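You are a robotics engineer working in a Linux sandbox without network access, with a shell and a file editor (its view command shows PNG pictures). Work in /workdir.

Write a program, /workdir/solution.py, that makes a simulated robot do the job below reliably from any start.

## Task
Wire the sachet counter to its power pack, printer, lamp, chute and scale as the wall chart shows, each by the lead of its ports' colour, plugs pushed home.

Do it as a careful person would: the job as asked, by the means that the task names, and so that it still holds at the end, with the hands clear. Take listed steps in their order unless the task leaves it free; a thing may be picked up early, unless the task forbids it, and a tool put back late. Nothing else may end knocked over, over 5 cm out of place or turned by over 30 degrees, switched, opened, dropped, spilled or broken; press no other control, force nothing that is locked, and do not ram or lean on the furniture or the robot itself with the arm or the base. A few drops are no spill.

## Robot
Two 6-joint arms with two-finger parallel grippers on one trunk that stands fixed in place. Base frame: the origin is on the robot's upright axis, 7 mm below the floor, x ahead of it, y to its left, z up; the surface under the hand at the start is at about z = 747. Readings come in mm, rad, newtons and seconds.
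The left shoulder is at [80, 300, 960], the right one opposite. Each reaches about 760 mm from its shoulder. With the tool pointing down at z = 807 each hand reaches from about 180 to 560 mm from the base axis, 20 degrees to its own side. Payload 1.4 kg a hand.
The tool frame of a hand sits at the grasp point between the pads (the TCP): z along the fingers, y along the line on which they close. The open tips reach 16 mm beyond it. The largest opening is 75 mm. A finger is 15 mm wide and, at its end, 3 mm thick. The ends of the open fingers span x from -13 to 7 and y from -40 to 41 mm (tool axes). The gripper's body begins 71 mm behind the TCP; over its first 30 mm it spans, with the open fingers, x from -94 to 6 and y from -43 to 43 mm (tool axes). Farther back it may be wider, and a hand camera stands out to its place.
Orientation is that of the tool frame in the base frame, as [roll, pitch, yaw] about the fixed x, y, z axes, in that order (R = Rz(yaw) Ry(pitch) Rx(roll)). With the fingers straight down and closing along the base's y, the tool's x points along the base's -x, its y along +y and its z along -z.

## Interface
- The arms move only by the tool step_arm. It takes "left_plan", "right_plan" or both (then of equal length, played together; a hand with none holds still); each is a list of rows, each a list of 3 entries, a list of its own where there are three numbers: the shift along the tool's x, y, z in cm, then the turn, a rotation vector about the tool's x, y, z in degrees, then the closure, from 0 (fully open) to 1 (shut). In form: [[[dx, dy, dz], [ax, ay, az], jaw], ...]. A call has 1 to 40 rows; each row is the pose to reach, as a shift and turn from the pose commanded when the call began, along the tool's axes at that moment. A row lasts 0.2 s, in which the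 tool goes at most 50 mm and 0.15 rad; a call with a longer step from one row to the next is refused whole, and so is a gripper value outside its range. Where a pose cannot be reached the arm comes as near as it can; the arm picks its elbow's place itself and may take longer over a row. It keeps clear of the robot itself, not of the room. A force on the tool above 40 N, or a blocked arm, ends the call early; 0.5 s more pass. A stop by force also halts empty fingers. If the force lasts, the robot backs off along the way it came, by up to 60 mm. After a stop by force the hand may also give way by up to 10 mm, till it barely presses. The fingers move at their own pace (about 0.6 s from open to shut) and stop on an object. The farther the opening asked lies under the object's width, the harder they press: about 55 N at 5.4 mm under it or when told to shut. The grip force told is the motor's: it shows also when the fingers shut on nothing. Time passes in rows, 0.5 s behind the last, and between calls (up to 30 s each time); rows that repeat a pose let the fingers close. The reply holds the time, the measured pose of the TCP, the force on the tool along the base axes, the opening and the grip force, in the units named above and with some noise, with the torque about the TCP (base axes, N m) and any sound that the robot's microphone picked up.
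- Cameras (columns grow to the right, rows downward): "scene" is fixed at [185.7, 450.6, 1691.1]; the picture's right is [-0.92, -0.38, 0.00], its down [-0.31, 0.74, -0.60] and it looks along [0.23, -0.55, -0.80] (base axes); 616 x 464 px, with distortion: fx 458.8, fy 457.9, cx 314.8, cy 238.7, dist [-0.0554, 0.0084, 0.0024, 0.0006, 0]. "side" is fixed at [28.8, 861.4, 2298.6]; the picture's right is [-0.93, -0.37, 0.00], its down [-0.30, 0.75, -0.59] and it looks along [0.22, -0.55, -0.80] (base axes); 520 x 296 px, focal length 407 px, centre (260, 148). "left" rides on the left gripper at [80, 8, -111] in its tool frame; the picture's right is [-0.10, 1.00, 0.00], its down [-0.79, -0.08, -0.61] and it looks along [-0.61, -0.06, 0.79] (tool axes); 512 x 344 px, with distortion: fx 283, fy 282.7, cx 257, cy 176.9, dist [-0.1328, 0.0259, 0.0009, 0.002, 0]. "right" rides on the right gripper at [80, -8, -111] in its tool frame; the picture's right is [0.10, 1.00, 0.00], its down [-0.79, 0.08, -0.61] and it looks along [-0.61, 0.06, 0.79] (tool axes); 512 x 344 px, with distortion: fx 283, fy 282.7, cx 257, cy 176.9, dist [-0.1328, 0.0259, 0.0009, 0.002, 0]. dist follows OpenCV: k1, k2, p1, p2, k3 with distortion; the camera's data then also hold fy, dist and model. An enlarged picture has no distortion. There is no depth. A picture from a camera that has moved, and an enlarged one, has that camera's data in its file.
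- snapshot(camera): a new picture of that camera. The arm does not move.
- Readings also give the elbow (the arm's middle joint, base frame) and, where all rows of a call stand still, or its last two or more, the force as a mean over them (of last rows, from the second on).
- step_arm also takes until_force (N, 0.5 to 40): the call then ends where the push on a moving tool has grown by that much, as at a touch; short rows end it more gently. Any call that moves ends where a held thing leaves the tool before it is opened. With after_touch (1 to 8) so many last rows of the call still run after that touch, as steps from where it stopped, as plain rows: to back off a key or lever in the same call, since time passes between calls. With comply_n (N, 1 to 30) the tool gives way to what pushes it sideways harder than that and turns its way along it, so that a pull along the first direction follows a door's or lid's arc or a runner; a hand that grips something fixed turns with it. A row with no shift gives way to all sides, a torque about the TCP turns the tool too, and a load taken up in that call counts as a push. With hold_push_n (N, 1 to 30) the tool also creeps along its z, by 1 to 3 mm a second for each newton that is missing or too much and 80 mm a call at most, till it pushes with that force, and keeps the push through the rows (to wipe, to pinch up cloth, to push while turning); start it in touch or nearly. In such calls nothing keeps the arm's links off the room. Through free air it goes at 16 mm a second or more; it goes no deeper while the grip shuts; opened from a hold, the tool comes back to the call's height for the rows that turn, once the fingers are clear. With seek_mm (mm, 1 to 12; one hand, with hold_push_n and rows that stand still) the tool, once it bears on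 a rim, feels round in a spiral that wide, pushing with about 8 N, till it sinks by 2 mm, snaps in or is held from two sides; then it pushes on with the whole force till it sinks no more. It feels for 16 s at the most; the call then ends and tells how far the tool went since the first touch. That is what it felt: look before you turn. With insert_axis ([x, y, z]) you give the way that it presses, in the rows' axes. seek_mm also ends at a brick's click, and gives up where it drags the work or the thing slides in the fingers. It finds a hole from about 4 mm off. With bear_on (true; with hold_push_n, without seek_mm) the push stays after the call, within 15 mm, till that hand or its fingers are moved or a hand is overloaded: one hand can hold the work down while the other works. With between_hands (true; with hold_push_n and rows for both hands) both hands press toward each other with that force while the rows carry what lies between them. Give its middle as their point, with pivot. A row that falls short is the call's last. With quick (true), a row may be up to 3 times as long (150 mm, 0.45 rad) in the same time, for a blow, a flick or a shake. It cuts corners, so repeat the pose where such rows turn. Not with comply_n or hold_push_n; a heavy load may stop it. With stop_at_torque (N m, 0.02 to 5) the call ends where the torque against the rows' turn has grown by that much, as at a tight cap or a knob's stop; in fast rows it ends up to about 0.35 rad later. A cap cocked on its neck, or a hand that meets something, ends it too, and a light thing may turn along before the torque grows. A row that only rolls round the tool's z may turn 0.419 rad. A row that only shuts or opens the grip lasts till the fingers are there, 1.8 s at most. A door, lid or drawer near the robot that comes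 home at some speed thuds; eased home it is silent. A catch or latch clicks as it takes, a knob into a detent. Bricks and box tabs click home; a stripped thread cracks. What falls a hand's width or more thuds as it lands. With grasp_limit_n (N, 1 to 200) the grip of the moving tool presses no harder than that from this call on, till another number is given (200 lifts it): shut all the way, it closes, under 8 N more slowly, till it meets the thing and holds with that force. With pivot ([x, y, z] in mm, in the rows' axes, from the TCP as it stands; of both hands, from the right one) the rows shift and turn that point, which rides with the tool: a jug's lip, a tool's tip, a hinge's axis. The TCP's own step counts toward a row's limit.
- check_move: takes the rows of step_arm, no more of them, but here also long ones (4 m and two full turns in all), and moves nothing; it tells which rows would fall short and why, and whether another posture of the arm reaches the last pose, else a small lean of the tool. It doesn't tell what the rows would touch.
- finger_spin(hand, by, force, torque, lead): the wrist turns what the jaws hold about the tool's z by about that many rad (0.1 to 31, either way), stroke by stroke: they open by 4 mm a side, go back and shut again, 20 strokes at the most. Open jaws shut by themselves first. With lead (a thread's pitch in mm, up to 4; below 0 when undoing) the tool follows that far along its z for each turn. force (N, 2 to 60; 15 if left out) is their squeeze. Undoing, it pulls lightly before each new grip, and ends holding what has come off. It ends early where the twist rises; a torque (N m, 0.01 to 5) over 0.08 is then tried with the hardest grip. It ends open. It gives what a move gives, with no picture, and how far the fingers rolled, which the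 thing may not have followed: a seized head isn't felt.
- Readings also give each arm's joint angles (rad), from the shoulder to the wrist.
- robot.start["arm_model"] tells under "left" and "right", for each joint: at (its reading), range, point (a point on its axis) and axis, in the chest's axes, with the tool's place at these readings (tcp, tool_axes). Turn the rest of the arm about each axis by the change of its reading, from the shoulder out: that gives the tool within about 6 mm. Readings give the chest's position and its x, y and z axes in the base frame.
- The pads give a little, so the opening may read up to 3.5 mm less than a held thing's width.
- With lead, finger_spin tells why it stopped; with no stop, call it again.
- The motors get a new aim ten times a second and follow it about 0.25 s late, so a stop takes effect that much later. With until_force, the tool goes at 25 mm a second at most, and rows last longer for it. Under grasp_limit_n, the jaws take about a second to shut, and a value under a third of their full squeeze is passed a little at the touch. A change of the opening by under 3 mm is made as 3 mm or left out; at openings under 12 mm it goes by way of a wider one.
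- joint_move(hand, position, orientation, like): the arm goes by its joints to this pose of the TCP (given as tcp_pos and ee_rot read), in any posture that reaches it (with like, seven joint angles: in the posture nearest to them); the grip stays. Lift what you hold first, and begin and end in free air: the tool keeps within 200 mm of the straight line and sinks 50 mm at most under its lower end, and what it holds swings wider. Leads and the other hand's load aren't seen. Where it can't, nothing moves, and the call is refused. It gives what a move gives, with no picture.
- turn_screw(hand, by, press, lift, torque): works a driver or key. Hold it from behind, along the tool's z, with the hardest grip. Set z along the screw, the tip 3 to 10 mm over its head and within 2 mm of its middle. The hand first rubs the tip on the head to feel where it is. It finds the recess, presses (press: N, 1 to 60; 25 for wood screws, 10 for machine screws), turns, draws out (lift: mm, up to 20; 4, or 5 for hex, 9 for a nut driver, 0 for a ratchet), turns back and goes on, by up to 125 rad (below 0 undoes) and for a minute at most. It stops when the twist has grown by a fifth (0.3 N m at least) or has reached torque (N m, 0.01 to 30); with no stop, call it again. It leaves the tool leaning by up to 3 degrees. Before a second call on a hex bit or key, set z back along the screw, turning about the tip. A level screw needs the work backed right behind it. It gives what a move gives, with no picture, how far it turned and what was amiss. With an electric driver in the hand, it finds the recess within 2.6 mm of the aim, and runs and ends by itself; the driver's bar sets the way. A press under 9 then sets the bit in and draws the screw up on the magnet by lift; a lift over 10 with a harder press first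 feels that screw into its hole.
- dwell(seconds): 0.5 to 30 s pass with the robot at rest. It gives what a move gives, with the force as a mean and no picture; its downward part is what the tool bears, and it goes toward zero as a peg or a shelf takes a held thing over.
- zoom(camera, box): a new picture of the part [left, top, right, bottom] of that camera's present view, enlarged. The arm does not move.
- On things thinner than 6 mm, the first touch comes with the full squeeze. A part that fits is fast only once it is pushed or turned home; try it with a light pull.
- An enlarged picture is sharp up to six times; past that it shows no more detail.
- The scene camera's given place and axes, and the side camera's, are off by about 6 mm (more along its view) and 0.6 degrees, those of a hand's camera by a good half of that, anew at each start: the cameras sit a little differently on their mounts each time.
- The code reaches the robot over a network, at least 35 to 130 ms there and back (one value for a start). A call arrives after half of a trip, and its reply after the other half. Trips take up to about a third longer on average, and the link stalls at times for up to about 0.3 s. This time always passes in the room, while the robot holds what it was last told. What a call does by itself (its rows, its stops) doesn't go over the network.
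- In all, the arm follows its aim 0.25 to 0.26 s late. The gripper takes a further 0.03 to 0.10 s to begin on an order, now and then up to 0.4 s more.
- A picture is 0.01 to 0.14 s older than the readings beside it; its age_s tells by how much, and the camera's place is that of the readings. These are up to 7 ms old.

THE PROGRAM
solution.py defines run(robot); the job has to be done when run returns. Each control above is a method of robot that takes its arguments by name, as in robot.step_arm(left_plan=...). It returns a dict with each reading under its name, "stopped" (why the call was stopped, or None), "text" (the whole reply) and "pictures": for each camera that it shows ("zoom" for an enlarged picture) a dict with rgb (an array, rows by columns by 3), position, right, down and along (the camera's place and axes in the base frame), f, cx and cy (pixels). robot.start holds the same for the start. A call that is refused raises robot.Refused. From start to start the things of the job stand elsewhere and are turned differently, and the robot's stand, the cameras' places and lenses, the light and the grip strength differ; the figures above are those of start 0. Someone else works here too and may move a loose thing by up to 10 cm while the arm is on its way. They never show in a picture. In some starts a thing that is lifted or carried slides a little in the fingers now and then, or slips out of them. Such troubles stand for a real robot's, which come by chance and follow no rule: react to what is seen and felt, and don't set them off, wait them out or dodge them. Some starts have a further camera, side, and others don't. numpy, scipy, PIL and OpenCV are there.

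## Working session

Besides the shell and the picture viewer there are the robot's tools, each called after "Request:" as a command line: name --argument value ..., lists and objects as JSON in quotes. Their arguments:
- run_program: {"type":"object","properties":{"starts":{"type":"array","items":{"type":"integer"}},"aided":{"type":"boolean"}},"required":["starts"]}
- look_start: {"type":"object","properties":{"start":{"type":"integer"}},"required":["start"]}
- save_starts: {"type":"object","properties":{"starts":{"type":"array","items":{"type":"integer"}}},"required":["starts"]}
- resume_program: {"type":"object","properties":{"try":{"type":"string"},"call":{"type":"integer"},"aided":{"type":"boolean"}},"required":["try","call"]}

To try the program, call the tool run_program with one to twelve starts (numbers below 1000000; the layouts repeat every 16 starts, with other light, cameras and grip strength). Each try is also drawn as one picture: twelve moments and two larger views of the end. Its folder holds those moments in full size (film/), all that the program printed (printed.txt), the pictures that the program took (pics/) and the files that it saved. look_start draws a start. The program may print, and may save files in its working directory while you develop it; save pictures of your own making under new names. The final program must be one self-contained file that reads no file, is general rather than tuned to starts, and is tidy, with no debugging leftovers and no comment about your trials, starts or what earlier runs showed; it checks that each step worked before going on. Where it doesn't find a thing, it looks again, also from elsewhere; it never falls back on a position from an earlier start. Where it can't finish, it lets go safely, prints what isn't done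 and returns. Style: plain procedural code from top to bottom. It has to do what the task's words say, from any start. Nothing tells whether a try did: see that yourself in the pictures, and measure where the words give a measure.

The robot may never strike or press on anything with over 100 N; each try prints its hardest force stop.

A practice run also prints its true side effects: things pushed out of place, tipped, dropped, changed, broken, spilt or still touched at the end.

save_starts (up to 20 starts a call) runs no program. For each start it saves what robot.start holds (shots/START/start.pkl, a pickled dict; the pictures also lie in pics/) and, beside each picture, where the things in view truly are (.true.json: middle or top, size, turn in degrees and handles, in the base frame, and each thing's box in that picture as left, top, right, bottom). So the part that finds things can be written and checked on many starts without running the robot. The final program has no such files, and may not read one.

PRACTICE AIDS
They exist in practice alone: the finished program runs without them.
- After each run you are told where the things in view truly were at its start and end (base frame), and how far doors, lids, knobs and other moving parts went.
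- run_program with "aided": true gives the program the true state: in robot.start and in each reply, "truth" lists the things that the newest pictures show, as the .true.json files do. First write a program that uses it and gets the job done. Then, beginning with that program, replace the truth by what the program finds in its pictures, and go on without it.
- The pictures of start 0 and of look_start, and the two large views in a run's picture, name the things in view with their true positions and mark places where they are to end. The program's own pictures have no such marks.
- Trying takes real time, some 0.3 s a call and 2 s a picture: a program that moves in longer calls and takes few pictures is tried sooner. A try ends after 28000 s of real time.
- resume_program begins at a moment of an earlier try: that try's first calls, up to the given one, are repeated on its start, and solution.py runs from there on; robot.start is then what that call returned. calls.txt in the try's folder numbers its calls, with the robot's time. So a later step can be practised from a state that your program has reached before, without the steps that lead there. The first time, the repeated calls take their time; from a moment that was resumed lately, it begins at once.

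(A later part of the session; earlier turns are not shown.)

```bash
cd /workdir && cat src/f_plan.py
```

```text
# ---------------------------------------------------------------- choosing the next move

def survey(first):
    """Pictures of the whole table, from both hands in turn."""
    views = []
    for hand in sorted(SIDE, key=lambda hand: hand != first):
        make_way_for(hand)
        S["opening"][hand] = 0.0
        y = 200 * SIDE[hand] - 10
        near = [tool(0, pitch, [x, y, 195]) for pitch in (-12, 0, 15) for x in range(-280, -150, 10)]
        near = [T for T in near if apply(bench_in_base(S["cal"]) @ T, camera_mount(hand)[:3, 3])[0] > TRUNK_FRONT + 10]
        far = [tool(0, pitch, [-160, y, 195]) for pitch in (0, 10, 20)]
        for poses in (far, near) if hand == first else (near, far):
            travel(hand, best_pose(hand, poses))
            views += [look(hand, box) for box in ((0, 0, 300, 202), (212, 0, 512, 202))]
    return views


def on_table(places):
    return np.c_[places, np.full(len(places), TABLE + 5)]


def loose_ends(colour, layers, clouds):
    """The ends of a lead that are still to be plugged in. Adds the lead's hidden parts to its cloud."""
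    ports = sorted((port for port in range(10) if COLOURS[port % 5] == colour), key=lambda port: port_place(port)[1])
    free = [port for port in ports if port not in S["plugged"]]
    if not free or len(clouds[colour]) < 30:
        return []
    plugs = find_plugs(layers, colour)[:len(free)]
    known = [plug[:2, 3] for plug in plugs] + [cord_start(port)[:2] for port in ports if port not in free]
    middle = clouds[colour][len(clouds[colour]) // 2, :2]
    line = trace(clouds[colour], *(known or [trace(clouds[colour], middle)[-1]]))
    hidden = max(0.0, LEAD - STEP * len(line) - BODY * (2 - len(free))) * len(known[:1])
    lines = [line, line[::-1]] if plugs else [line[::-1], line]
    ends = [{"colour": colour, "plug": plug, "line": line, "hidden": hidden * (plug is None)}
            for plug, line, _ in zip(plugs + [None, None], lines, free)]
    for end, port in zip(sorted(ends, key=lambda end: end["line"][0, 1]), free):
        end["port"] = port
    clouds[colour] = np.concatenate([clouds[colour], on_table(line), *[on_table(apply(plug, solid)[:, :2]) for plug in plugs for solid in plug_solids(colour)]])
    return ends


def openness(places):
    """How far places are from the table's edges and from under the robot's trunk."""
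    ahead = apply(bench_in_base(S["cal"]), on_table(places))[:, 0] - TRUNK_FRONT - 30
    return np.min([to_edge(places), ahead, places[:, 0] - MAP_CORNER[0], places[:, 1] - MAP_CORNER[1] - 50], axis=0)


def plan_spots():
    """A grid of places and headings for laying a plug down, and how surely each hand can take it there."""
    grid = np.stack(np.meshgrid(np.arange(-230.0, -35, 20), np.arange(-460.0, 401, 25), np.arange(-180.0, 180, 20), indexing="ij"), -1)
    S["spots"], S["handy"] = grid.reshape(-1, 3), {}
    for hand in SIDE:
        able = [room_at(hand, lying(*spot) @ plugging_grip(), 29.0) > 6 for spot in S["spots"]]
        S["handy"][hand] = uniform_filter(np.reshape(able, grid.shape[:3]) * 1.0, 3, mode=["nearest", "nearest", "wrap"]).ravel() * able


def direction(headings):
    return np.c_[np.cos(np.radians(headings)), np.sin(np.radians(headings))]


def carry_cost(end, behind, places, headings):
    """What speaks against carrying a lead to these places: a taut cord, or its far end pushed out of reach."""
    far, tether = end["line"][-1], tether_of(end["colour"], behind)
    if tether:
        return np.where(np.linalg.norm(places - tether[0][:2], axis=1) > tether[1], np.inf, 0)
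    slack = np.maximum(0, LEAD - behind - 60 - np.linalg.norm(places - 60 * direction(headings) - far, axis=1))
    pushed = far + slack[:, None] * direction(bearing(far - end["line"][-12:][0]))
    return 0.04 * slack + 0.5 * np.maximum(0, min(50, openness(far[None])[0]) - openness(pushed))


def detour(colour, places):
    """How far places lie to the left or right of both ports of a lead."""
    right, left = sorted(port_place(port)[1] for port in range(10) if COLOURS[port % 5] == colour)
    return np.maximum(places[:, 1] - left, right - places[:, 1])


def crossings(end, layers, clouds):
    """For each lead that lies over this one, how far behind the plug it does so."""
    along = np.arange(0, STEP * (len(end["line"]) - 1) + 1)
    line = np.array([np.interp(along, STEP * np.arange(len(end["line"])), part) for part in end["line"].T]).T
    shown, over = sample(layers[end["colour"]], line - MAP_CORNER), {}
    for other in COLOURS:
        if other != end["colour"] and len(clouds[other]):
            apart, nearest = cKDTree(clouds[other][:, :2]).query(line)
            hanging = (clouds[other][nearest, 2] > TABLE + 12) | (len(ports_of(other)) == 2)
            under = (apart < 3) & (hanging | (shown < 0.4 * np.median(shown)))
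            if under.any():
                over[other] = along[under] + end["hidden"]
    return over


def beyond(start, places, points):
    """How far the straight ways from start to these places go past a cloud of points."""
    first = np.full(90, np.inf)
    for spread in (-3, 0, 3):
        np.minimum.at(first, np.int32((bearing(points - start) + spread) % 360 // 4) % 90, np.linalg.norm(points - start, axis=1))
    return np.linalg.norm(places - start, axis=1) - first[np.int32(bearing(places - start) % 360 // 4) % 90]


def tangle_cost(end, behind, start, places, clouds):
    """What speaks against carrying a lead that lies under others: it lifts them, or hooks round them."""
    cost = np.zeros(len(places))
    for other, along in end["over"].items():
        finished, points = len(ports_of(other)) == 2, clouds[other][:, :2]
        cost += max(0, 130 - np.abs(along - behind).min()) * (0.1 if finished else 0.2)
        if along.max() > behind:
            for outside, weight in ((-np.inf, 6), (25, 30), (75, 120)) if finished else ((-np.inf, 35),):
                cost += weight * np.clip(beyond(start, places, points[detour(end["colour"], points) > outside]) / 50, 0, 1)
    return cost


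def tried_cost(colour, kind, places):
    earlier = [place for other, done, place in S["tried"] if (other, done) == (colour, kind)]
    return 14 * np.exp(-(cdist(places, np.reshape(earlier, (-1, 2))) / 35) ** 2).sum(1)


def plug_moves(end, clouds):
    """The ways to plug this end in as it lies."""
    colour, plug, port, grip = end["colour"], end["plug"], end["port"], plugging_grip()
    free, goal, moves = free_room(colour, plug, 0, grip, clouds), cord_start(port)[None, :2], []
    for rank, hand in enumerate(hands_for(port)):
        room = min(room_at(hand, above(plug @ grip, height), opening_for(colour, 0)) for height in (0, LIFT / 2, LIFT))
        if room > 5 and free > 2.5:
            cost = 2 * rank + 0.3 * max(0, 12 - room) + max(0, 7 - free) + tried_cost(colour, "plug", [plug[:2, 3]])[0]
            cost += min(60, carry_cost(end, 0, goal, [0])[0]) + tangle_cost(end, 0, plug[:2, 3], goal, clouds)[0]
            moves.append(dict(end, hand=hand, thing=plug, behind=0, grip=grip, target=None, cost=cost))
    return moves


def steep_grips(end, clouds):
    """The ways to take this end from above, by its plug or by its cord: for each hand and turn, the best."""
    colour, line = end["colour"], end["line"]
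    things = [(0, end["plug"])] + [(STEP * k + end["hidden"], cord_at(clouds[colour], line[k], bearing(line[k - 2] - line[k + 2])))
                                   for k in range(9, len(line) - 14, 3)]
    for behind, thing in things:
        if thing is None or openness(thing[None, :2, 3])[0] < (-25 if to_edge(thing[:2, 3]) > 12 else np.inf):
            continue
        opening, best = opening_for(colour, behind), {}
        around = dict(clouds, own=on_table(line[np.abs(STEP * np.arange(len(line)) + end["hidden"] - behind) > 60]))
        for flip, (pitch, roll) in itertools.product((0, 180), TILTS):
            along = -10 * np.sin(np.radians(pitch)) * (-1 if flip else 1)
            grip = grip_pose(pitch, along, roll, flip, CORD if behind else RADIUS, opening)
            free = free_room(colour, thing, behind, grip, around)
            for hand in SIDE if free > 2.5 else []:
                room = min(room_at(hand, above(thing @ grip, height), opening) for height in (0, LIFT))
                cost = 0.1 * abs(pitch) + (0.5 if behind else 0.2) * abs(roll) + 0.5 * max(0, 16 - room) + max(0, 7 - free)
                cost += tried_cost(colour, "take", [thing[:2, 3]])[0] + (6 + 0.04 * behind if behind else 0)
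                if room > 4 and cost < best.get((hand, flip), {"cost": np.inf})["cost"]:
                    best[hand, flip] = dict(end, hand=hand, thing=thing, behind=behind, grip=grip, cost=cost)
        if best:
            yield list(best.values())


def spot_costs(end, clouds):
    """How badly each spot suits this end's plug."""
    colour, places, ahead = end["colour"], S["spots"][:, :2], direction(S["spots"][:, 2])
    others = cKDTree(np.concatenate([clouds[other][:, :2] for other in clouds if other != colour]))
    clear = np.min([others.query(places + along * ahead)[0] + bonus for along, bonus in ((-40, 10), (-15, 0), (5, 0), (25, 5))], axis=0)
    cost = 30 * (1 - np.max([S["handy"][hand] for hand in hands_for(end["port"])], axis=0))
    cost += np.maximum(0, 36 - clear) + np.maximum(0, 40 - openness(places)) + np.maximum(0, places[:, 0] + 70)
    for other in COLOURS:
        if len(ports_of(other)) == 2:
            outside = detour(colour, clouds[other])
            cost += 40 * (detour(colour, places) > outside[outside > 75].min(initial=np.inf) - 20)
    return cost + tried_cost(colour, "lay", places) + 0.02 * np.linalg.norm(places - cord_start(end["port"])[:2], axis=1)


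def shift_moves(end, clouds, limit):
    """The ways to lay this end down elsewhere that cost less than limit."""
    headings, line, suits, moves = S["spots"][:, 2], end["line"], spot_costs(end, clouds), []
    for grips in steep_grips(end, clouds):
        behind, thing = grips[0]["behind"], grips[0]["thing"]
        places = S["spots"][:, :2] - behind * direction(headings)
        cost = 12 + suits + carry_cost(end, behind, places, headings) + 0.02 * np.linalg.norm(places - thing[:2, 3], axis=1)
        cost += 0.12 * np.maximum(0, np.abs(wrap(headings - bearing(places - line[-1]))) - 50) + np.maximum(0, 20 - openness(places))
        cost += tangle_cost(end, behind, thing[:2, 3], places, clouds)
        to_plug = line[0] - places
        trailing = np.abs(wrap(headings - bearing(to_plug))) + np.maximum(0, behind - end["hidden"] + 30 - np.linalg.norm(to_plug, axis=1))
        cost += max(0, behind - 35) * trailing / 250
        for move in grips:
            for spot in np.argsort(cost)[:300]:
                if move["cost"] + cost[spot] >= limit:
                    break
                target = lying(*places[spot], headings[spot], CORD if behind else RADIUS)
                if (all(room_at(move["hand"], above(target @ move["grip"], height), 29.0) > 12 for height in (0, LIFT))
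                        and free_room(end["colour"], target, behind, move["grip"], clouds) > 0):
                    limit = move["cost"] + cost[spot]
                    moves.append(dict(move, target=target, cost=limit))
    return moves


def next_move(ends, layers, clouds):
    """The best move. Leads on top come first, and those near the devices, as the others will hang over them."""
    best = {"cost": np.inf}
    seated = [apply(seat(port), solid) for port in S["plugged"] for solid in plug_solids(COLOURS[port % 5])[:2]]
    clouds = dict(clouds, seated=np.concatenate(seated + [np.zeros((0, 3))]))
    for end in ends:
        end["over"], out = crossings(end, layers, clouds), -end["line"][:, 0].mean()
        begun = ports_of(end["colour"]) or any(colour == end["colour"] for colour, _, _ in S["tried"][-1:])
        waiting = 0.15 * out + 0.4 * min(out, 110) + 25 * sum(not ports_of(other) for other in end["over"])
        end["turn"] = (0 if begun else waiting) + 20 * (end["port"] < 5 and not ports_of(end["colour"]))
    for end in sorted(ends, key=lambda end: end["turn"]):
        moves = plug_moves(end, clouds) if end["plug"] is not None else []
        limit = min([best["cost"] - end["turn"]] + [move["cost"] for move in moves])
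        if limit > 12:
            moves += shift_moves(end, clouds, limit)
        dev_print("  end", end["colour"], end["port"], end["line"][0].round(), end["plug"] is not None, round(end["hidden"]), {c: (int(a.min()), int(a.max())) for c, a in end["over"].items()}, round(end["turn"]), [(m["hand"][0], m["behind"], m["target"] is None, round(m["cost"])) for m in moves[-2:]])  # DEV
        best = min([best] + [dict(move, cost=move["cost"] + end["turn"]) for move in moves], key=lambda move: move["cost"])
    return best if "hand" in best else None


# ---------------------------------------------------------------- the job

def do_next_move():
    """Looks the table over and makes the move that helps most."""
    views = survey(max(SIDE, key=lambda hand: np.abs(S["aim"][hand] - park_joints(hand)).max()))
    if "spots" not in S:
        find_edge(views)
        plan_spots()
    layers, clouds = make_map(views)
    for port in list(S["plugged"]):
        if cdist(clouds[COLOURS[port % 5]][:, :2], [cord_start(port)[:2]]).min(initial=np.inf) > 35 and not check_port(port):
            return
    ends = [end for colour in COLOURS for end in loose_ends(colour, layers, clouds)]
    move = next_move(ends, layers, clouds)
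    dev_move(views, clouds, ends, move)  # DEV
    if move is None:
        raise Trouble("no lead can be taken as it lies")
    make_way_for(move["hand"])
    if move["target"] is None:
        S["tried"].append((move["colour"], "plug", move["thing"][:2, 3]))
        plug_in(move["hand"], move["port"], take_plug(move))
    else:
        S["tried"] += [(move["colour"], "take", move["thing"][:2, 3]),
                       (move["colour"], "lay", apply(move["target"], [move["behind"], 0, 0])[:2])]
        shift_lead(move)


def attempt(step, *arguments):
    """Runs a step. If it fails, says why and brings the hands back to a safe state."""
    try:
        return step(*arguments)
    except (Trouble, S["robot"].Refused) as trouble:
        print("Setback:", trouble)
        dev_print("TROUBLE", trouble)  # DEV
        for hand in SIDE:
            let_go(hand)
    return None


def run(robot):
    home = []
    try:
        get_ready(robot)
        for _ in range(36):
            if len(S["plugged"]) < 10:
                attempt(do_next_move)
            else:
                home = [port for port in sorted(range(10), key=lambda port: port_place(port)[1]) if attempt(check_port, port)]
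                if len(S["plugged"]) == 10:
                    break
        for hand in SIDE:
            S["opening"][hand] = OPEN
            attempt(park, hand)
    except (Trouble, robot.Refused) as trouble:
        print("Giving up:", trouble)
    for port in sorted(set(range(10)) - set(home)):
        print("Not done: the %s plug is not home in the %s." % (COLOURS[port % 5], DEVICES[port - 5] if port > 4 else "counter"))
    print("%d of 10 plugs are home." % len(home))
    dev_end(home)  # DEV
```

```bash
cd /workdir && cat src/c_plan.py src/d_see.py
```

```text
# ---------------------------------------------------------------- moving about

def hand_points(hand, opening):
    """Balls (x, y, z, radius) in the tool frame that outline the hand, its camera and its wrist."""
    balls = [[x, s * (opening / 2 + thick), z, 0] for z, front, thick in FINGER for x in (front, 6.5) for s in (-1, 1)]
    balls += [[x, y, z, 0] for x in (-94, 6.5) for y in (-44, 44) for z in (-70, -100)]
    return np.array(balls + [[87, 8 * SIDE[hand], -120, 18], [*WRIST, 36]])


def clearance(hand, q, opening):
    """The least distance of the hand from the devices, the wall and the robot's own trunk."""
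    balls = hand_points(hand, opening)
    T = forward(hand, q + S["cal"][HAND_AT[hand]:][:6])
    link = turn("z", -SIDE[hand] * q[0]) @ turn("y", q[1] + q[2] + q[3])
    motors = apply(T, WRIST) + np.array([[-62, 0, 0], [0, 0, -WRIST_LINK]]) @ link.T
    points, radius = np.r_[apply(T, balls[:, :3]), motors], np.r_[balls[:, 3], 36, 42]
    trunk = np.maximum(points[:, 0] - TRUNK_FRONT, np.abs(points[:, 2] - TRUNK_MIDDLE) - TRUNK_HALF)
    shoulder = np.maximum(np.hypot(points[:, 0] - 60, np.abs(points[:, 1]) - 300) - 46, points[:, 2] - 1000)
    trunk = np.minimum(trunk, shoulder)
    x, y, z = apply(inv(bench_in_base(S["cal"])), points).T
    ports = [port_place(port)[1] for port in S["found"]]
    devices = np.maximum(-x, z - 220)
    room = min((devices - radius).min(), (trunk - radius).min())
    if len(ports) == 10:
        weights = np.max([WEIGHTS[0] - x, max(ports) + WEIGHTS[1] - y, z - TABLE - 70], axis=0)
        room = min(room, (weights - radius).min(), (y - min(ports) + 175 - radius).min())
    return room


def room_at(hand, T, opening):
    """The clearance at a pose, in mm; the room left to the joints' ends counts at 200 mm a radian."""
    q = joints_for(hand, T)
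    room = 200 * joint_room(q)
    return room if room < 0 else min(room, clearance(hand, q, opening))


def lowest(hand, T):
    balls = hand_points(hand, 20.0)
    return (apply(T, balls[:, :3])[:, 2] - balls[:, 3]).min()


def distance_to(T, opening, points):
    """How far bench-frame points stay from the fingers, and from the gap between them, at the pose T."""
    x, y, z = apply(inv(T), points).T
    depth, front, thick = np.array(FINGER[::-1]).T
    sides = [x - 6.5, 0.67 * (np.interp(z, depth, front) - x), np.abs(y) - opening / 2 - np.interp(z, depth, thick), z - 16]
    return np.max(sides, axis=0)


def allowed(hand, path):
    """Asks the robot whether the arm would get through these joint aims."""
    rows = rows_for(hand, path[::-1 - len(path) // 40][::-1])
    text = S["robot"].check_move(**{hand + "_plan": rows})["text"]
    dev_check(hand, path, text)  # DEV
    return "fall short" not in text


def find_way(hand, q0, q1, tether):
    """Rows from q0 to q1 that keep the hand clear, above the plugs and within a cord's reach, or None."""
    start, goal, opening = true_pose(hand, q0), true_pose(hand, q1), max(S["opening"][hand], 17.0)

    def margins(q):
        T = true_pose(hand, q)
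        slack = tether[1] - np.linalg.norm(T[:3, 3] - tether[0]) if tether else 0
        return np.array([200 * joint_room(q) - 4, clearance(hand, q, opening) - 15, lowest(hand, T) - 20, slack])

    need = np.minimum(0, np.minimum(margins(q0), margins(q1))) - 2
    swept = between(hand, q0, q1, 22.0, 0.1)
    shares = np.arange(1, len(swept) + 1) / len(swept)
    for bow in ([0, 0, 0], None, [0, 0, 35], [-35, 0, 0], [-35, 0, 35], [35, 0, 0], [-70, 0, 35], [0, 0, 80], [70, 0, 0], [35, 0, 130]):
        path = swept
        if bow is not None:
            places = [start[:3, 3] * (1 - t) + goal[:3, 3] * t + np.sin(np.pi * t) * np.array(bow) for t in shares]
            path = [joints_for(hand, pose(true_pose(hand, q)[:3, :3], place)) for q, place in zip(swept, places)]
        if all((margins(q) > need).all() for q in path) and allowed(hand, path):
            return [q for a, b in zip([q0] + path, path) for q in between(hand, a, b, 35.0, 0.14)]
    return None


def travel(hand, goal, tether=None):
    path = find_way(hand, S["aim"][hand], joints_for(hand, goal), tether)
    if path is None:
        raise Trouble("no clear way for the %s arm" % hand)
    go(hand, path + path[-1:])


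def best_pose(hand, poses, need=8):
    """The first of these poses that leaves the arm enough room, or else the roomiest."""
    return max(poses, key=lambda T: min(need, room_at(hand, T, S["opening"][hand])))


def park_joints(hand):
    return inverse(hand, tool(0, 25, [270, 345 * SIDE[hand], 1060]))


def reset_aim(hand):
    """Commands the parked pose outright, since a stop leaves the command at a place that is not told."""
    parked = forward(hand, park_joints(hand))
    take_reply(S["robot"].joint_move(hand=hand, position=list(parked[:3, 3]),
                                     orientation=list(Rotation.from_matrix(parked[:3, :3]).as_euler("xyz"))))
    S["aim"][hand] = park_joints(hand)
    S["stopped"].discard(hand)


def park(hand):
    if np.abs(S["aim"][hand] - park_joints(hand)).max() > 0.05:
        travel(hand, true_pose(hand, park_joints(hand)))
    if hand in S["stopped"]:
        reset_aim(hand)


def make_way_for(hand):
    """Parks the other arm, and this one too if it has been stopped."""
    for arm in SIDE:
        if arm != hand or arm in S["stopped"]:
            park(arm)


def get_ready(robot):
    """Draws both arms back from the work and calibrates them."""
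    S.clear()
    S.update(robot=robot, reply=robot.start, found=list(range(5)), doubt=np.diag(PRIOR ** 2), cal=np.zeros(len(PRIOR)),
             plugged=[], tried=[], snaps=0, stopped=set(), edge=np.array([0, 0, np.inf]),
             slack=dict.fromkeys(SIDE, 0.0), opening=dict.fromkeys(SIDE, OPEN))
    S["cal"][PORT_Y:PORT_Y + 5] = PORT_PITCH * np.arange(2, -3, -1)
    S["lens"] = {hand: robot.start["pictures"][hand] for hand in SIDE}
    S["given mount"] = {hand: inv(read_pose(hand)) @ given_camera(S["lens"][hand]) for hand in SIDE}
    S["trail"] = {hand: 0.85 * np.array([FRICTION, FRICTION]) for hand in SIDE}
    S["mount"] = dict(S["given mount"])
    S["aim"] = {hand: read_joints(hand) for hand in SIDE}
    for hand in SIDE:
        start = read_pose(hand)
        back = inverse(hand, shifted(start, x=min(0, 290 - start[0, 3]), z=np.clip(980 - start[2, 3], -10, 80)))
        play(hand, between(hand, S["aim"][hand], back) + between(hand, back, park_joints(hand)))
        reset_aim(hand)
    for hand in SIDE:
        calibrate_mount(hand)
        calibrate_arm(hand)
        park(hand)
    dev_print("cal", S["cal"][:14], np.degrees(S["cal"][14:24]), np.degrees(S["cal"][24:]))  # DEV


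# ---------------------------------------------------------------- finding the plugs

def lying(x, y, heading, radius=RADIUS):
    """The pose of a plug, or of a piece of cord, that lies on the table."""
    return pose(turn("z", np.radians(heading)), [x, y, TABLE + radius])


def heading_of(plug):
    return bearing(plug[:2, 0])


def seat(port):
    """The pose of a plug that is home in this port."""
    return pose(np.eye(3), port_place(port) - [BODY, 0, 0])


def cord_start(port):
    """Where the cord leaves a plug that is home in this port."""
    return port_place(port) - [2 * BODY + BOOT, 0, 0]


def ring(x, half_y, half_z, radius):
    angles = np.radians(np.arange(5, 360, 10))
    c, s = np.cos(angles), np.sin(angles)
    return np.c_[0 * c + x, (half_y - radius) * np.sign(c) + radius * c, (half_z - radius) * np.sign(s) + radius * s]


def plug_solids(colour):
    """The body, the boot and the pin of a plug, each as its rear ring followed by its front ring."""
    half, (thin, thick) = WIDTH[colour] / 2, BOOT_RADII
    section = (half, RADIUS, RADIUS if half == RADIUS else CORNER)
    return [np.r_[ring(-BODY, *section), ring(BODY, *section)],
            np.r_[ring(-BODY - BOOT, thin, thin, thin), ring(-BODY, thick, thick, thick)],
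            np.r_[ring(BODY, *PIN_SECTION[colour]), ring(BODY + PIN[colour] - 1, *PIN_SECTION[colour])]]


def map_grid():
    x, y = np.meshgrid(np.arange(MAP_CORNER[0], -3), np.arange(MAP_CORNER[1], -MAP_CORNER[1]))
    return np.dstack([x, y, 0 * x + TABLE + 5])


def to_edge(points):
    """How far points lie inside the table's slanting front edge."""
    return S["edge"][2] - np.asarray(points)[..., :2] @ S["edge"][:2]


def top_view(view, grid):
    """A view as seen from above: its log ratio to the bare table nearby, what is seen and what is bare."""
    pixels, eye = project(view, view["camera"], grid), view["camera"][:3, 3]
    share = (eye[2] + S["cal"][3] - TRUNK_MIDDLE - TRUNK_HALF) / (eye[2] - grid[0, 0, 2])
    past_trunk = apply(bench_in_base(S["cal"]), eye + max(share, 0.0) * (grid - eye))[..., 0] > TRUNK_FRONT + 5
    seen = (sample(view["free"], pixels) > 0.99) & past_trunk & (to_edge(grid) > 6)
    if seen.sum() < 2000:
        raise Trouble("the %s camera does not see the table" % view["hand"])
    shade = np.log(sample(cv2.GaussianBlur(view["image"], (0, 0), 0.7), pixels) + 4)
    shade = (shade - np.median(shade[seen], axis=0)) * seen[..., None]
    grey = shade.mean(2)
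    level = cv2.medianBlur(np.uint8(np.clip(128 + 100 * grey, 0, 255)), 61) / 100 - 1.28
    bare = np.uint8(seen & (np.ptp(cv2.blur(shade, (3, 3)), axis=2) < 0.1) & (np.abs(grey - level) < 0.1) & (level > -0.7))
    bare = cv2.morphologyEx(cv2.medianBlur(bare, 3), cv2.MORPH_OPEN, disc(4))
    weight = np.float32(bare * (np.abs(grey - level) < 0.06))
    ground = cv2.GaussianBlur(shade * weight[..., None], (0, 0), 14) / (cv2.GaussianBlur(weight, (0, 0), 14) + 1e-4)[..., None]
    return shade, ground, seen, bare


def find_edge(views):
    """Fits a line to where the bare table ends at the front left."""
    grid = map_grid()
    _, _, seen, bare = (np.sum(part, axis=0) for part in zip(*[top_view(view, grid) for view in views]))
    left, lines = (grid[..., 1] > 2 * PORT_PITCH) & (seen > 0), []
    for angle in np.radians(np.arange(0, 60, 0.5)):
        normal = np.array([-np.cos(angle), np.sin(angle)])
        votes = np.bincount(np.int32(grid[left][:, :2] @ normal), bare[left] / seen[left] - 0.5)
        step = np.correlate(np.pad(votes, 25), np.repeat([1, -1], 25))
        lines.append((step.max(), *normal, np.argmax(step)))
    S["edge"] = np.array(max(lines)[1:])
    dev_print("edge", max(lines))  # DEV


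def raised(points, eye, colour):
    """Moves points of the top view up their lines of sight, to where a plugged cord hangs."""
    ports = [port_place(port)[:2] for port in ports_of(colour)]
    true = points
    for _ in range(3 * bool(ports)):
        out = np.clip((cdist(true[:, :2], ports).min(1) - 2 * BODY - BOOT) / HANG, 0, 1)
        true = points + (eye - points) * (-points[:, 2] * (1 - out) ** 3 * (1 + 3 * out) / (eye[2] - points[:, 2]))[:, None]
    return true


def solid_parts(mask, sure):
    """The patches of a mask that hold enough sure points."""
    labels = cv2.connectedComponents(np.uint8(mask))[1]
    return mask & (np.bincount(labels.ravel(), sure.ravel())[labels] > 30)


def map_sheet(view, grid):
    """How much each point of a top view looks like each lead, where the leads are, and how well it is seen."""
    shade, ground, seen, _ = top_view(view, grid)
    seated = [apply(seat(port), solid) for port in S["plugged"] for solid in plug_solids(COLOURS[port % 5])[:2]]
    weights = (grid[..., 0] > WEIGHTS[0]) & (grid[..., 1] > port_place(5)[1] + WEIGHTS[1])
    loose = seen & ~weights & (sample(cover(view, view["camera"], seated, 3), project(view, view["camera"], grid)) == 0)
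    grey = shade.mean(2)
    dark = cv2.morphologyEx(np.where(seen, grey, -3), cv2.MORPH_CLOSE, disc(14)) - grey
    ridge, light = (grey - cv2.morphologyEx(np.where(seen, grey, 3), cv2.MORPH_OPEN, disc(size)) for size in (4, 16))
    r, g, b = rgb = np.moveaxis(shade - ground, -1, 0)
    layers = {"black": np.minimum(-rgb.max(0), dark + 0.1), "white": np.minimum(rgb.min(0), light),
              "yellow": np.minimum(r, g) - b, "red": r - np.maximum(g, b), "blue": b - (r + 2 * g) / 3}
    layers = {colour: np.float32(layer / CONTRAST[colour] * loose) for colour, layer in layers.items()}
    masks = {colour: (layer > np.maximum(0.4, 0.5 * cv2.dilate(layer, disc(3)))) & (grid[..., 0] < -9) for colour, layer in layers.items()}
    masks["black"] &= layers["black"] > 0.7
    masks["white"] &= (ridge > 0.12) | (layers["white"] > 0.85)
    masks = {colour: solid_parts(mask, layers[colour] > (1.0 if colour == "black" else 0.45)) for colour, mask in masks.items()}
    inner = np.minimum(cv2.distanceTransform(np.uint8(seen), cv2.DIST_L2, 3), 30)
    return layers, masks, inner / np.linalg.norm(grid - view["camera"][:3, 3], axis=2) ** 2


def make_map(views):
    """For each colour, how much each square mm of the table looks like that lead, and the lead's points."""
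    grid, layers, clouds = map_grid(), {}, {}
    sheets, masks, worths = zip(*[map_sheet(view, grid) for view in views])
    best = np.max(worths, axis=0)
    for colour in COLOURS:
        layers[colour] = np.max([sheet[colour] * (worth == best) for sheet, worth in zip(sheets, worths)], axis=0)
        points = np.concatenate([raised(grid[mask[colour] & (worth > 0.8 * best)], view["camera"][:3, 3], colour)
                                 for view, mask, worth in zip(views, masks, worths)])
        clouds[colour] = np.unique(np.round(points / 2) * 2, axis=0)
    return layers, clouds


def trace(cloud, start, end=None):
    """The middle line of a lead in steps of STEP mm, from start to end, or as far as it is seen."""
    points = np.r_[[start], np.unique(cloud[:, :2], axis=0), [start if end is None else end]]
    spans = cdist(points, points)
    cost, before = dijkstra(np.where(spans < 200, 0.1 + spans + spans ** 2 / 3, 0), indices=0, return_predecessors=True)
    before, followed = np.maximum(before, 0), np.zeros(len(points))
    for point in np.argsort(cost):
        span = spans[point, before[point]]
        followed[point] = followed[before[point]] + min(span, 10 - span)
    chain = [np.argmax(followed) if end is None else len(points) - 1]
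    while chain[0]:
        chain.insert(0, before[chain[0]])
    near = np.exp(-(spans[chain] / 6) ** 2)
    line = near @ points / near.sum(1, keepdims=True)
    run = np.r_[0, np.cumsum(np.linalg.norm(np.diff(line, axis=0), axis=1))]
    return np.array([np.interp(np.arange(0, run[-1] + 1, STEP), run, part) for part in line.T]).T


def cord_at(cloud, place, heading):
    """The pose of the piece of cord nearest to place that points about along heading, or None."""
    for reach in (12, 12, 12):
        points = cloud[np.linalg.norm(cloud[:, :2] - place, axis=1) < reach, :2]
        if len(points) < 8:
            return None
        place = points.mean(0)
    spreads, axes = np.linalg.eigh(np.cov(points.T))
    if spreads[0] > 2.6 ** 2 or spreads[1] < 5.5 ** 2:
        return None
    return lying(*place, heading + wrap(2 * (bearing(axes[:, 1]) - heading)) / 2, CORD)


def plug_pattern(colour, heading):
    """Weights that add up to 1 over a plug with its cord and bare table around it."""
    x, y = np.meshgrid(np.arange(-36, 37), np.arange(-36, 37))
    along, across, _ = np.moveaxis(np.dstack([x, y, 0 * x]) @ turn("z", np.radians(heading)), -1, 0)
    distance = box_distance(along, across, BODY, WIDTH[colour] / 2, 1)
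    body = np.clip(-distance - 0.5, 0, 1)
    around = np.clip(3 - np.abs(distance - 4), 0, 1) * ((along > -BODY) | (np.abs(across) > 6))
    cord = np.clip(2.5 - np.abs(across), 0, 1) * (np.abs(along + BODY + 10) < 9)
    ahead = (np.abs(across) < 9) * (np.abs(along - BODY - 13) < 8)
    return np.float32(0.8 * body / body.sum() + 0.2 * cord / cord.sum() - 0.6 * around / around.sum() - 0.7 * ahead / ahead.sum())


def find_plugs(layers, colour):
    """The plugs of this colour on the map, the clearest first."""
    layer = np.pad(layers[colour], 50)
    bulk, found = cv2.blur(layer, (11, 11)), []
    patterns = [plug_pattern(colour, heading) for heading in range(0, 360, 5)]
    for _ in range(10):
        row, column = np.unravel_index(np.argmax(bulk), bulk.shape)
        if bulk[row, column] < 0.5:
            break
        part = layer[row - 48:row + 49, column - 48:column + 49] / bulk[row, column]
        part = np.clip(3 * part - (1.5 if colour == "black" else 1.0), 0, 1)
        scores = np.array([cv2.matchTemplate(part, pattern, cv2.TM_CCORR) for pattern in patterns])
        step, dy, dx = np.unravel_index(np.argmax(scores), scores.shape)
        found.append((scores.max(), lying(*(np.array([column + dx, row + dy]) - 62 + MAP_CORNER), 5 * step)))
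        cv2.circle(bulk, (int(column), int(row)), 14, 0, -1)
    plugs = []
    for score, plug in sorted(found, key=lambda entry: -entry[0]):
        if all(np.linalg.norm(plug[:2, 3] - other[:2, 3]) > 16 for other in plugs) and score > 0.5: dev_print("  plug", colour, plug[:2, 3], round(heading_of(plug)), score)  # DEV
        if score > 0.71 and all(np.linalg.norm(plug[:2, 3] - other[:2, 3]) > 26 for other in plugs):
            plugs.append(plug)
    return plugs


def plug_edges(colour, eye):
    """The edges of a plug that show from eye (in the plug's frame), as short pieces."""
    pieces = []
    for part, solid in enumerate(plug_solids(colour)):
        rear, front = np.split(solid, 2)
        facing = np.sum(np.cross(np.roll(rear, -1, 0) - rear, front - rear) * (eye - rear), axis=1) > 0
        lines = [np.stack([rear, np.roll(rear, -1, 0)], 1)[facing | (eye[0] < rear[0, 0])],
                 np.stack([front, np.roll(front, -1, 0)], 1)[facing | (eye[0] > front[0, 0])],
                 np.stack([rear, front], 1)[facing != np.roll(facing, 1)]]
        for a, b in np.concatenate(lines):
            points = np.linspace(a, b, 2 + int(np.linalg.norm(b - a) / 1.5))
            pieces += [(part, *pair) for pair in zip(points, points[1:])]
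    parts, starts, ends = map(np.array, zip(*pieces))
    rays = starts[:, None] + np.arange(1, 45)[:, None] * eye / np.linalg.norm(eye)
    inside = box_distance(rays[..., 1], rays[..., 2], WIDTH[colour] / 2, RADIUS, RADIUS) < 0
    shown = (parts == 0) | ~(inside & (np.abs(rays[..., 0]) < BODY)).any(1)
    return np.stack([starts, ends])[:, shown]


def edge_field(image):
    """The strength and the doubled direction of the edges in a picture, whatever their contrast."""
    dy, dx = np.gradient(cv2.GaussianBlur(np.log(image + 15), (0, 0), 1.6), axis=(0, 1))
    energy = (dx * dx + dy * dy).sum(2)
    scale = cv2.GaussianBlur(energy, (0, 0), 4) + 4 * np.median(energy) + 1e-5
    return np.dstack([(dx * dx - dy * dy).sum(2), 2 * (dx * dy).sum(2)]) / scale[..., None]


def fit_plug(view, colour, guess, spread):
    """Fits the plug's edges to a view, and tells how well they match.

    spread is how far off the guess may be: roll, pitch and yaw in degrees, then x, y and z,
    all along the plug's own axes.
    """
    spread = np.r_[np.radians(spread[:3]), spread[3:]]
    field, random = edge_field(view["image"]), np.random.default_rng(0)
    trials, plug = 1.3 * random.normal(size=(3000, 6)), guess
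    for blur in (0.9, 0.7, 0.5, 0.4, 0.3, 0.2, 0.2, 0.12, 0.12):
        turns = Rotation.from_rotvec(trials[:, :3] * spread[:3]).as_matrix()
        eye = apply(inv(plug), view["camera"][:3, 3])
        edges = plug_edges(colour, eye)[:, None] @ turns.transpose(0, 2, 1) + (trials[:, 3:] * spread[3:])[:, None]
        starts, ends = project(view, inv(guess) @ view["camera"], edges)
        sigma = blur * view["f"] / np.linalg.norm(eye)
        found = sample(cv2.GaussianBlur(field, (0, 0), sigma), (starts + ends) / 2) * np.hypot(1, sigma / 1.5)
        u, v = np.moveaxis(ends - starts, -1, 0)
        length = np.hypot(u, v) + 1e-6
        match = (((v * v - u * u) * found[..., 0] - 2 * u * v * found[..., 1]) / length).sum(1) / length.sum(1)
        order = np.argsort((trials ** 2).sum(1) / 2 - 30 * match)
        best = trials[order[:40]]
        plug = guess @ nudge(np.eye(4), best[0] * spread)
        trials = np.r_[best, np.repeat(best, 25, 0) + random.normal(size=(1000, 40)) @ (best - best.mean(0)) / 10]
    dev_fit([view], colour, guess, plug, match[order[0]])  # DEV
    return plug, match[order[0]]
```

Request:
run_program --starts '[0,1,2,3,4,5]' --aided true

```text
start 0: the program ran to its end; ended at 1567 s after 1468 calls; force stops 0; side effects: none; picture: runs/022_start0/film.png
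truly, at the start (base frame, mm): black lead middle [291.0, 24.0, 750.0]; black plug middle [366.0, 216.0, 753.0], turned -2.0 degrees; black plug middle [212.0, -173.0, 753.0], turned 161.0 degrees; white lead middle [375.0, 27.0, 749.0]; white plug middle [389.0, 238.0, 753.0], turned 11.0 degrees; white plug middle [320.0, -181.0, 753.0], turned 169.0 degrees; yellow lead middle [230.0, -98.0, 750.0]; yellow plug middle [181.0, -308.0, 753.0], turned 180.0 degrees; red lead middle [397.0, -138.0, 749.0]; red plug middle [445.0, 74.0, 753.0], turned -13.0 degrees; red plug middle [375.0, -354.0, 753.0], turned -180.0 degrees; blue lead middle [286.0, -120.0, 749.0]; blue plug middle [343.0, 85.0, 753.0], turned -8.0 degrees; blue plug middle [281.0, -327.0, 753.0], turned -162.0 degrees; large check weight middle [531.0, 323.0, 779.0], turned -12.0 degrees; large check weight middle [541.0, 376.0, 779.0], turned -12.0 degrees
truly, at the end (base frame, mm): black lead middle [385.0, 161.0, 765.0]; black plug middle [504.0, 238.0, 787.0], turned -101.0 degrees; black plug middle [464.0, 45.0, 787.0], turned -101.0 degrees; white lead middle [222.0, -421.0, 753.0]; white plug middle [246.0, -299.0, 757.0], turned -34.0 degrees; white plug middle [295.0, -342.0, 760.0], turned -2.0 degrees; yellow lead middle [321.0, -116.0, 767.0]; yellow plug middle [445.0, -54.0, 787.0], turned -102.0 degrees; yellow plug middle [412.0, -220.0, 787.0], turned -101.0 degrees; red lead middle [314.0, -176.0, 766.0]; red plug middle [436.0, -103.0, 787.0], turned 81.0 degrees; red plug middle [394.0, -306.0, 787.0], turned -99.0 degrees; blue lead middle [308.0, -269.0, 766.0]; blue plug middle [425.0, -152.0, 787.0], turned -101.0 degrees; blue plug middle [370.0, -421.0, 787.0],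 turned -102.0 degrees; large check weight middle [531.0, 323.0, 779.0], turned -12.0 degrees
home 0 plugged 8 setbacks 14

start 1: the program ran to its end; ended at 1338 s after 1242 calls; force stops 0; side effects: printer lead a on the floor; printer lead b on the floor; picture: runs/022_start1/film.png
truly, at the start (base frame, mm): black lead middle [346.0, -53.0, 735.0]; black plug middle [353.0, 159.0, 738.0], turned -21.0 degrees; black plug middle [335.0, -267.0, 738.0], turned 167.0 degrees; white lead middle [366.0, -12.0, 737.0]; white plug middle [447.0, 159.0, 738.0], turned -53.0 degrees; white plug middle [399.0, -209.0, 738.0], turned -175.0 degrees; yellow lead middle [226.0, -67.0, 731.0]; yellow plug middle [265.0, 119.0, 738.0], turned -61.0 degrees; yellow plug middle [311.0, -257.0, 738.0], turned -143.0 degrees; red lead middle [455.0, -9.0, 736.0]; red plug middle [497.0, 183.0, 738.0], turned -39.0 degrees; red plug middle [525.0, -208.0, 738.0], turned -155.0 degrees; blue lead middle [490.0, -92.0, 735.0]; blue plug middle [508.0, 125.0, 738.0], turned -5.0 degrees; blue plug middle [472.0, -308.0, 738.0], turned 175.0 degrees; large check weight middle [502.0, 449.0, 764.0], turned 4.0 degrees
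truly, at the end (base frame, mm): black lead middle [405.0, 196.0, 751.0]; black plug middle [501.0, 306.0, 772.0], turned -86.0 degrees; black plug middle [516.0, 109.0, 772.0], turned -86.0 degrees; white lead middle [196.0, 347.0, 6.0]; white plug middle [184.0, 191.0, -1.0], turned 180.0 degrees; white plug middle [307.0, 442.0, 1.0], turned -146.0 degrees; yellow lead middle [422.0, -89.0, 752.0]; yellow plug middle [527.0, 9.0, 772.0], turned -86.0 degrees; yellow plug middle [538.0, -160.0, 772.0], turned -86.0 degrees; red lead middle [433.0, -151.0, 750.0]; red plug middle [530.0, -41.0, 772.0], turned -86.0 degrees; red plug middle [545.0, -247.0, 772.0], turned -86.0 degrees; blue lead middle [450.0, -234.0, 755.0]; blue plug middle [533.0, -91.0, 772.0], turned -85.0 degrees; blue plug middle [552.0, -364.0, 772.0], turned -87.0 degrees; large check weight middle [506.0, 395.0, 764.0], turned 4.0 degrees
home 0 plugged 8 setbacks 19

start 2: the program ran to its end; ended at 1658 s after 1412 calls; force stops 0; side effects: none; picture: runs/022_start2/film.png
truly, at the start (base frame, mm): black lead middle [414.0, 50.0, 742.0]; black plug middle [360.0, 251.0, 746.0], turned 32.0 degrees; black plug middle [403.0, -163.0, 746.0], turned 171.0 degrees; white lead middle [454.0, -104.0, 742.0]; white plug middle [450.0, 110.0, 746.0], turned -4.0 degrees; white plug middle [468.0, -317.0, 746.0], turned 178.0 degrees; yellow lead middle [198.0, -87.0, 742.0]; yellow plug middle [252.0, 112.0, 746.0], turned -27.0 degrees; yellow plug middle [266.0, -274.0, 746.0], turned -144.0 degrees; red lead middle [468.0, -16.0, 744.0]; red plug middle [483.0, 201.0, 746.0], turned -1.0 degrees; red plug middle [426.0, -229.0, 746.0], turned 162.0 degrees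; blue lead middle [358.0, -74.0, 742.0]; blue plug middle [402.0, 131.0, 746.0], turned -6.0 degrees; blue plug middle [397.0, -270.0, 746.0], turned -147.0 degrees; large check weight middle [490.0, 376.0, 771.0], turned -1.0 degrees
truly, at the end (base frame, mm): black lead middle [382.0, 190.0, 767.0]; black plug middle [479.0, 288.0, 780.0], turned -91.0 degrees; black plug middle [475.0, 90.0, 780.0], turned -91.0 degrees; white lead middle [382.0, 96.0, 758.0]; white plug middle [477.0, 186.0, 779.0], turned -93.0 degrees; white plug middle [473.0, 39.0, 779.0], turned -89.0 degrees; yellow lead middle [364.0, -96.0, 759.0]; yellow plug middle [475.0, -10.0, 779.0], turned -91.0 degrees; yellow plug middle [472.0, -180.0, 779.0], turned -91.0 degrees; red lead middle [368.0, -159.0, 758.0]; red plug middle [474.0, -60.0, 780.0], turned -91.0 degrees; red plug middle [470.0, -267.0, 779.0], turned -91.0 degrees; blue lead middle [378.0, -247.0, 761.0]; blue plug middle [473.0, -110.0, 779.0], turned -91.0 degrees; blue plug middle [467.0, -385.0, 779.0], turned -92.0 degrees; large check weight middle [490.0, 376.0, 771.0], turned -1.0 degrees
home 10 plugged 10 setbacks 4

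start 3: the program ran to its end; ended at 1448 s after 1365 calls; force stops 1, the hardest at 40 N; side effects: none; picture: runs/022_start3/film.png
truly, at the start (base frame, mm): black lead middle [333.0, 90.0, 744.0]; black plug middle [360.0, 302.0, 746.0], turned -11.0 degrees; black plug middle [370.0, -116.0, 746.0], turned -155.0 degrees; white lead middle [404.0, -65.0, 742.0]; white plug middle [380.0, 145.0, 746.0], turned 21.0 degrees; white plug middle [372.0, -276.0, 746.0], turned 169.0 degrees; yellow lead middle [260.0, -65.0, 742.0]; yellow plug middle [211.0, 146.0, 746.0], turned 10.0 degrees; yellow plug middle [276.0, -278.0, 746.0], turned 171.0 degrees; red lead middle [433.0, 51.0, 742.0]; red plug middle [424.0, 264.0, 746.0], turned -9.0 degrees; red plug middle [472.0, -161.0, 746.0], turned -173.0 degrees; blue lead middle [313.0, -58.0, 742.0]; blue plug middle [299.0, 156.0, 746.0], turned 18.0 degrees; blue plug middle [301.0, -274.0, 746.0], turned 179.0 degrees; large check weight middle [460.0, 400.0, 771.0], turned 2.0 degrees
truly, at the end (base frame, mm): black lead middle [355.0, 209.0, 758.0]; black plug middle [454.0, 312.0, 779.0], turned -87.0 degrees; black plug middle [463.0, 114.0, 779.0], turned -87.0 degrees; white lead middle [352.0, 139.0, 759.0]; white plug middle [458.0, 210.0, 779.0], turned -89.0 degrees; white plug middle [465.0, 65.0, 779.0], turned -88.0 degrees; yellow lead middle [362.0, -71.0, 759.0]; yellow plug middle [469.0, 15.0, 779.0], turned -88.0 degrees; yellow plug middle [475.0, -155.0, 779.0], turned -87.0 degrees; red lead middle [392.0, -124.0, 768.0]; red plug middle [472.0, -35.0, 779.0], turned -88.0 degrees; red plug middle [480.0, -242.0, 779.0], turned -87.0 degrees; blue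 lead middle [386.0, -227.0, 760.0]; blue plug middle [473.0, -86.0, 779.0], turned -87.0 degrees; blue plug middle [485.0, -360.0, 779.0], turned -88.0 degrees; large check weight middle [460.0, 400.0, 771.0], turned 2.0 degrees
home 10 plugged 10 setbacks 16

start 4: the program ran to its end; ended at 1617 s after 1443 calls; force stops 1, the hardest at 40 N; side effects: none; picture: runs/022_start4/film.png
truly, at the start (base frame, mm): black lead middle [275.0, 197.0, 739.0]; black plug middle [337.0, 383.0, 743.0], turned -54.0 degrees; black plug middle [296.0, -15.0, 743.0], turned -174.0 degrees; white lead middle [426.0, 105.0, 742.0]; white plug middle [369.0, 289.0, 743.0], turned 48.0 degrees; white plug middle [413.0, -107.0, 743.0], turned -180.0 degrees; yellow lead middle [196.0, -22.0, 738.0]; yellow plug middle [250.0, 186.0, 743.0], turned -8.0 degrees; yellow plug middle [221.0, -216.0, 743.0], turned -129.0 degrees; red lead middle [438.0, 47.0, 740.0]; red plug middle [462.0, 262.0, 743.0], turned -13.0 degrees; red plug middle [455.0, -169.0, 743.0], turned -168.0 degrees; blue lead middle [447.0, 134.0, 739.0]; blue plug middle [405.0, 347.0, 743.0], turned 13.0 degrees; blue plug middle [462.0, -81.0, 743.0], turned 174.0 degrees
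truly, at the end (base frame, mm): black lead middle [358.0, 269.0, 755.0]; black plug middle [456.0, 375.0, 776.0], turned -86.0 degrees; black plug middle [468.0, 177.0, 776.0], turned -86.0 degrees; white lead middle [411.0, 95.0, 739.0]; white plug middle [367.0, 292.0, 743.0], turned 35.0 degrees; white plug middle [410.0, -118.0, 743.0], turned -174.0 degrees; yellow lead middle [373.0, -17.0, 756.0]; yellow plug middle [476.0, 78.0, 777.0], turned -87.0 degrees; yellow plug middle [486.0, -92.0, 776.0], turned -86.0 degrees; red lead middle [381.0, -83.0, 754.0]; red plug middle [479.0, 28.0, 777.0], turned -87.0 degrees; red plug middle [492.0, -179.0, 777.0], turned -87.0 degrees; blue lead middle [397.0, -164.0, 759.0]; blue plug middle [482.0, -22.0, 776.0], turned -86.0 degrees; blue plug middle [498.0, -297.0, 777.0], turned -88.0 degrees; large check weight middle [460.0, 463.0, 769.0], turned 3.0 degrees
home 0 plugged 8 setbacks 14

start 5: the program ran to its end; ended at 1186 s after 1218 calls; force stops 0; side effects: power lead a on the floor; printer lead a on the floor; picture: runs/022_start5/film.png
truly, at the start (base frame, mm): black lead middle [270.0, 15.0, 746.0]; black plug middle [326.0, 224.0, 748.0], turned -14.0 degrees; black plug middle [231.0, -196.0, 748.0], turned 176.0 degrees; white lead middle [397.0, -49.0, 744.0]; white plug middle [421.0, 165.0, 748.0], turned -7.0 degrees; white plug middle [372.0, -263.0, 748.0], turned 173.0 degrees; yellow lead middle [268.0, -96.0, 745.0]; yellow plug middle [279.0, 121.0, 748.0], turned -3.0 degrees; yellow plug middle [228.0, -309.0, 748.0], turned 162.0 degrees; red lead middle [412.0, 37.0, 747.0]; red plug middle [504.0, 226.0, 748.0], turned -28.0 degrees; red plug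 middle [435.0, -155.0, 749.0], turned -141.0 degrees; blue lead middle [374.0, -92.0, 745.0]; blue plug middle [369.0, 118.0, 748.0], turned 29.0 degrees; blue plug middle [285.0, -267.0, 748.0], turned 107.0 degrees; large check weight middle [528.0, 357.0, 774.0], turned -6.0 degrees
truly, at the end (base frame, mm): black lead middle [193.0, -114.0, 29.0]; black plug middle [87.0, -279.0, 9.0], turned 131.0 degrees; white lead middle [151.0, 277.0, 22.0]; white plug middle [300.0, 214.0, 11.0], turned -102.0 degrees; white plug middle [38.0, 187.0, 52.0], turned 149.0 degrees; yellow lead middle [397.0, -141.0, 772.0]; yellow plug middle [483.0, -26.0, 782.0], turned -96.0 degrees; yellow plug middle [467.0, -196.0, 782.0], turned -95.0 degrees; red lead middle [365.0, -169.0, 760.0]; red plug middle [477.0, -76.0, 782.0], turned -95.0 degrees; red plug middle [458.0, -282.0, 782.0], turned -96.0 degrees; blue lead middle [369.0, -252.0, 763.0]; blue plug middle [473.0, -126.0, 782.0], turned -95.0 degrees; blue plug middle [446.0, -399.0, 782.0], turned -97.0 degrees; large check weight middle [528.0, 357.0, 774.0], turned -6.0 degrees; large check weight middle [533.0, 411.0, 774.0], turned -6.0 degrees
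home 0 plugged 6 setbacks 20
```

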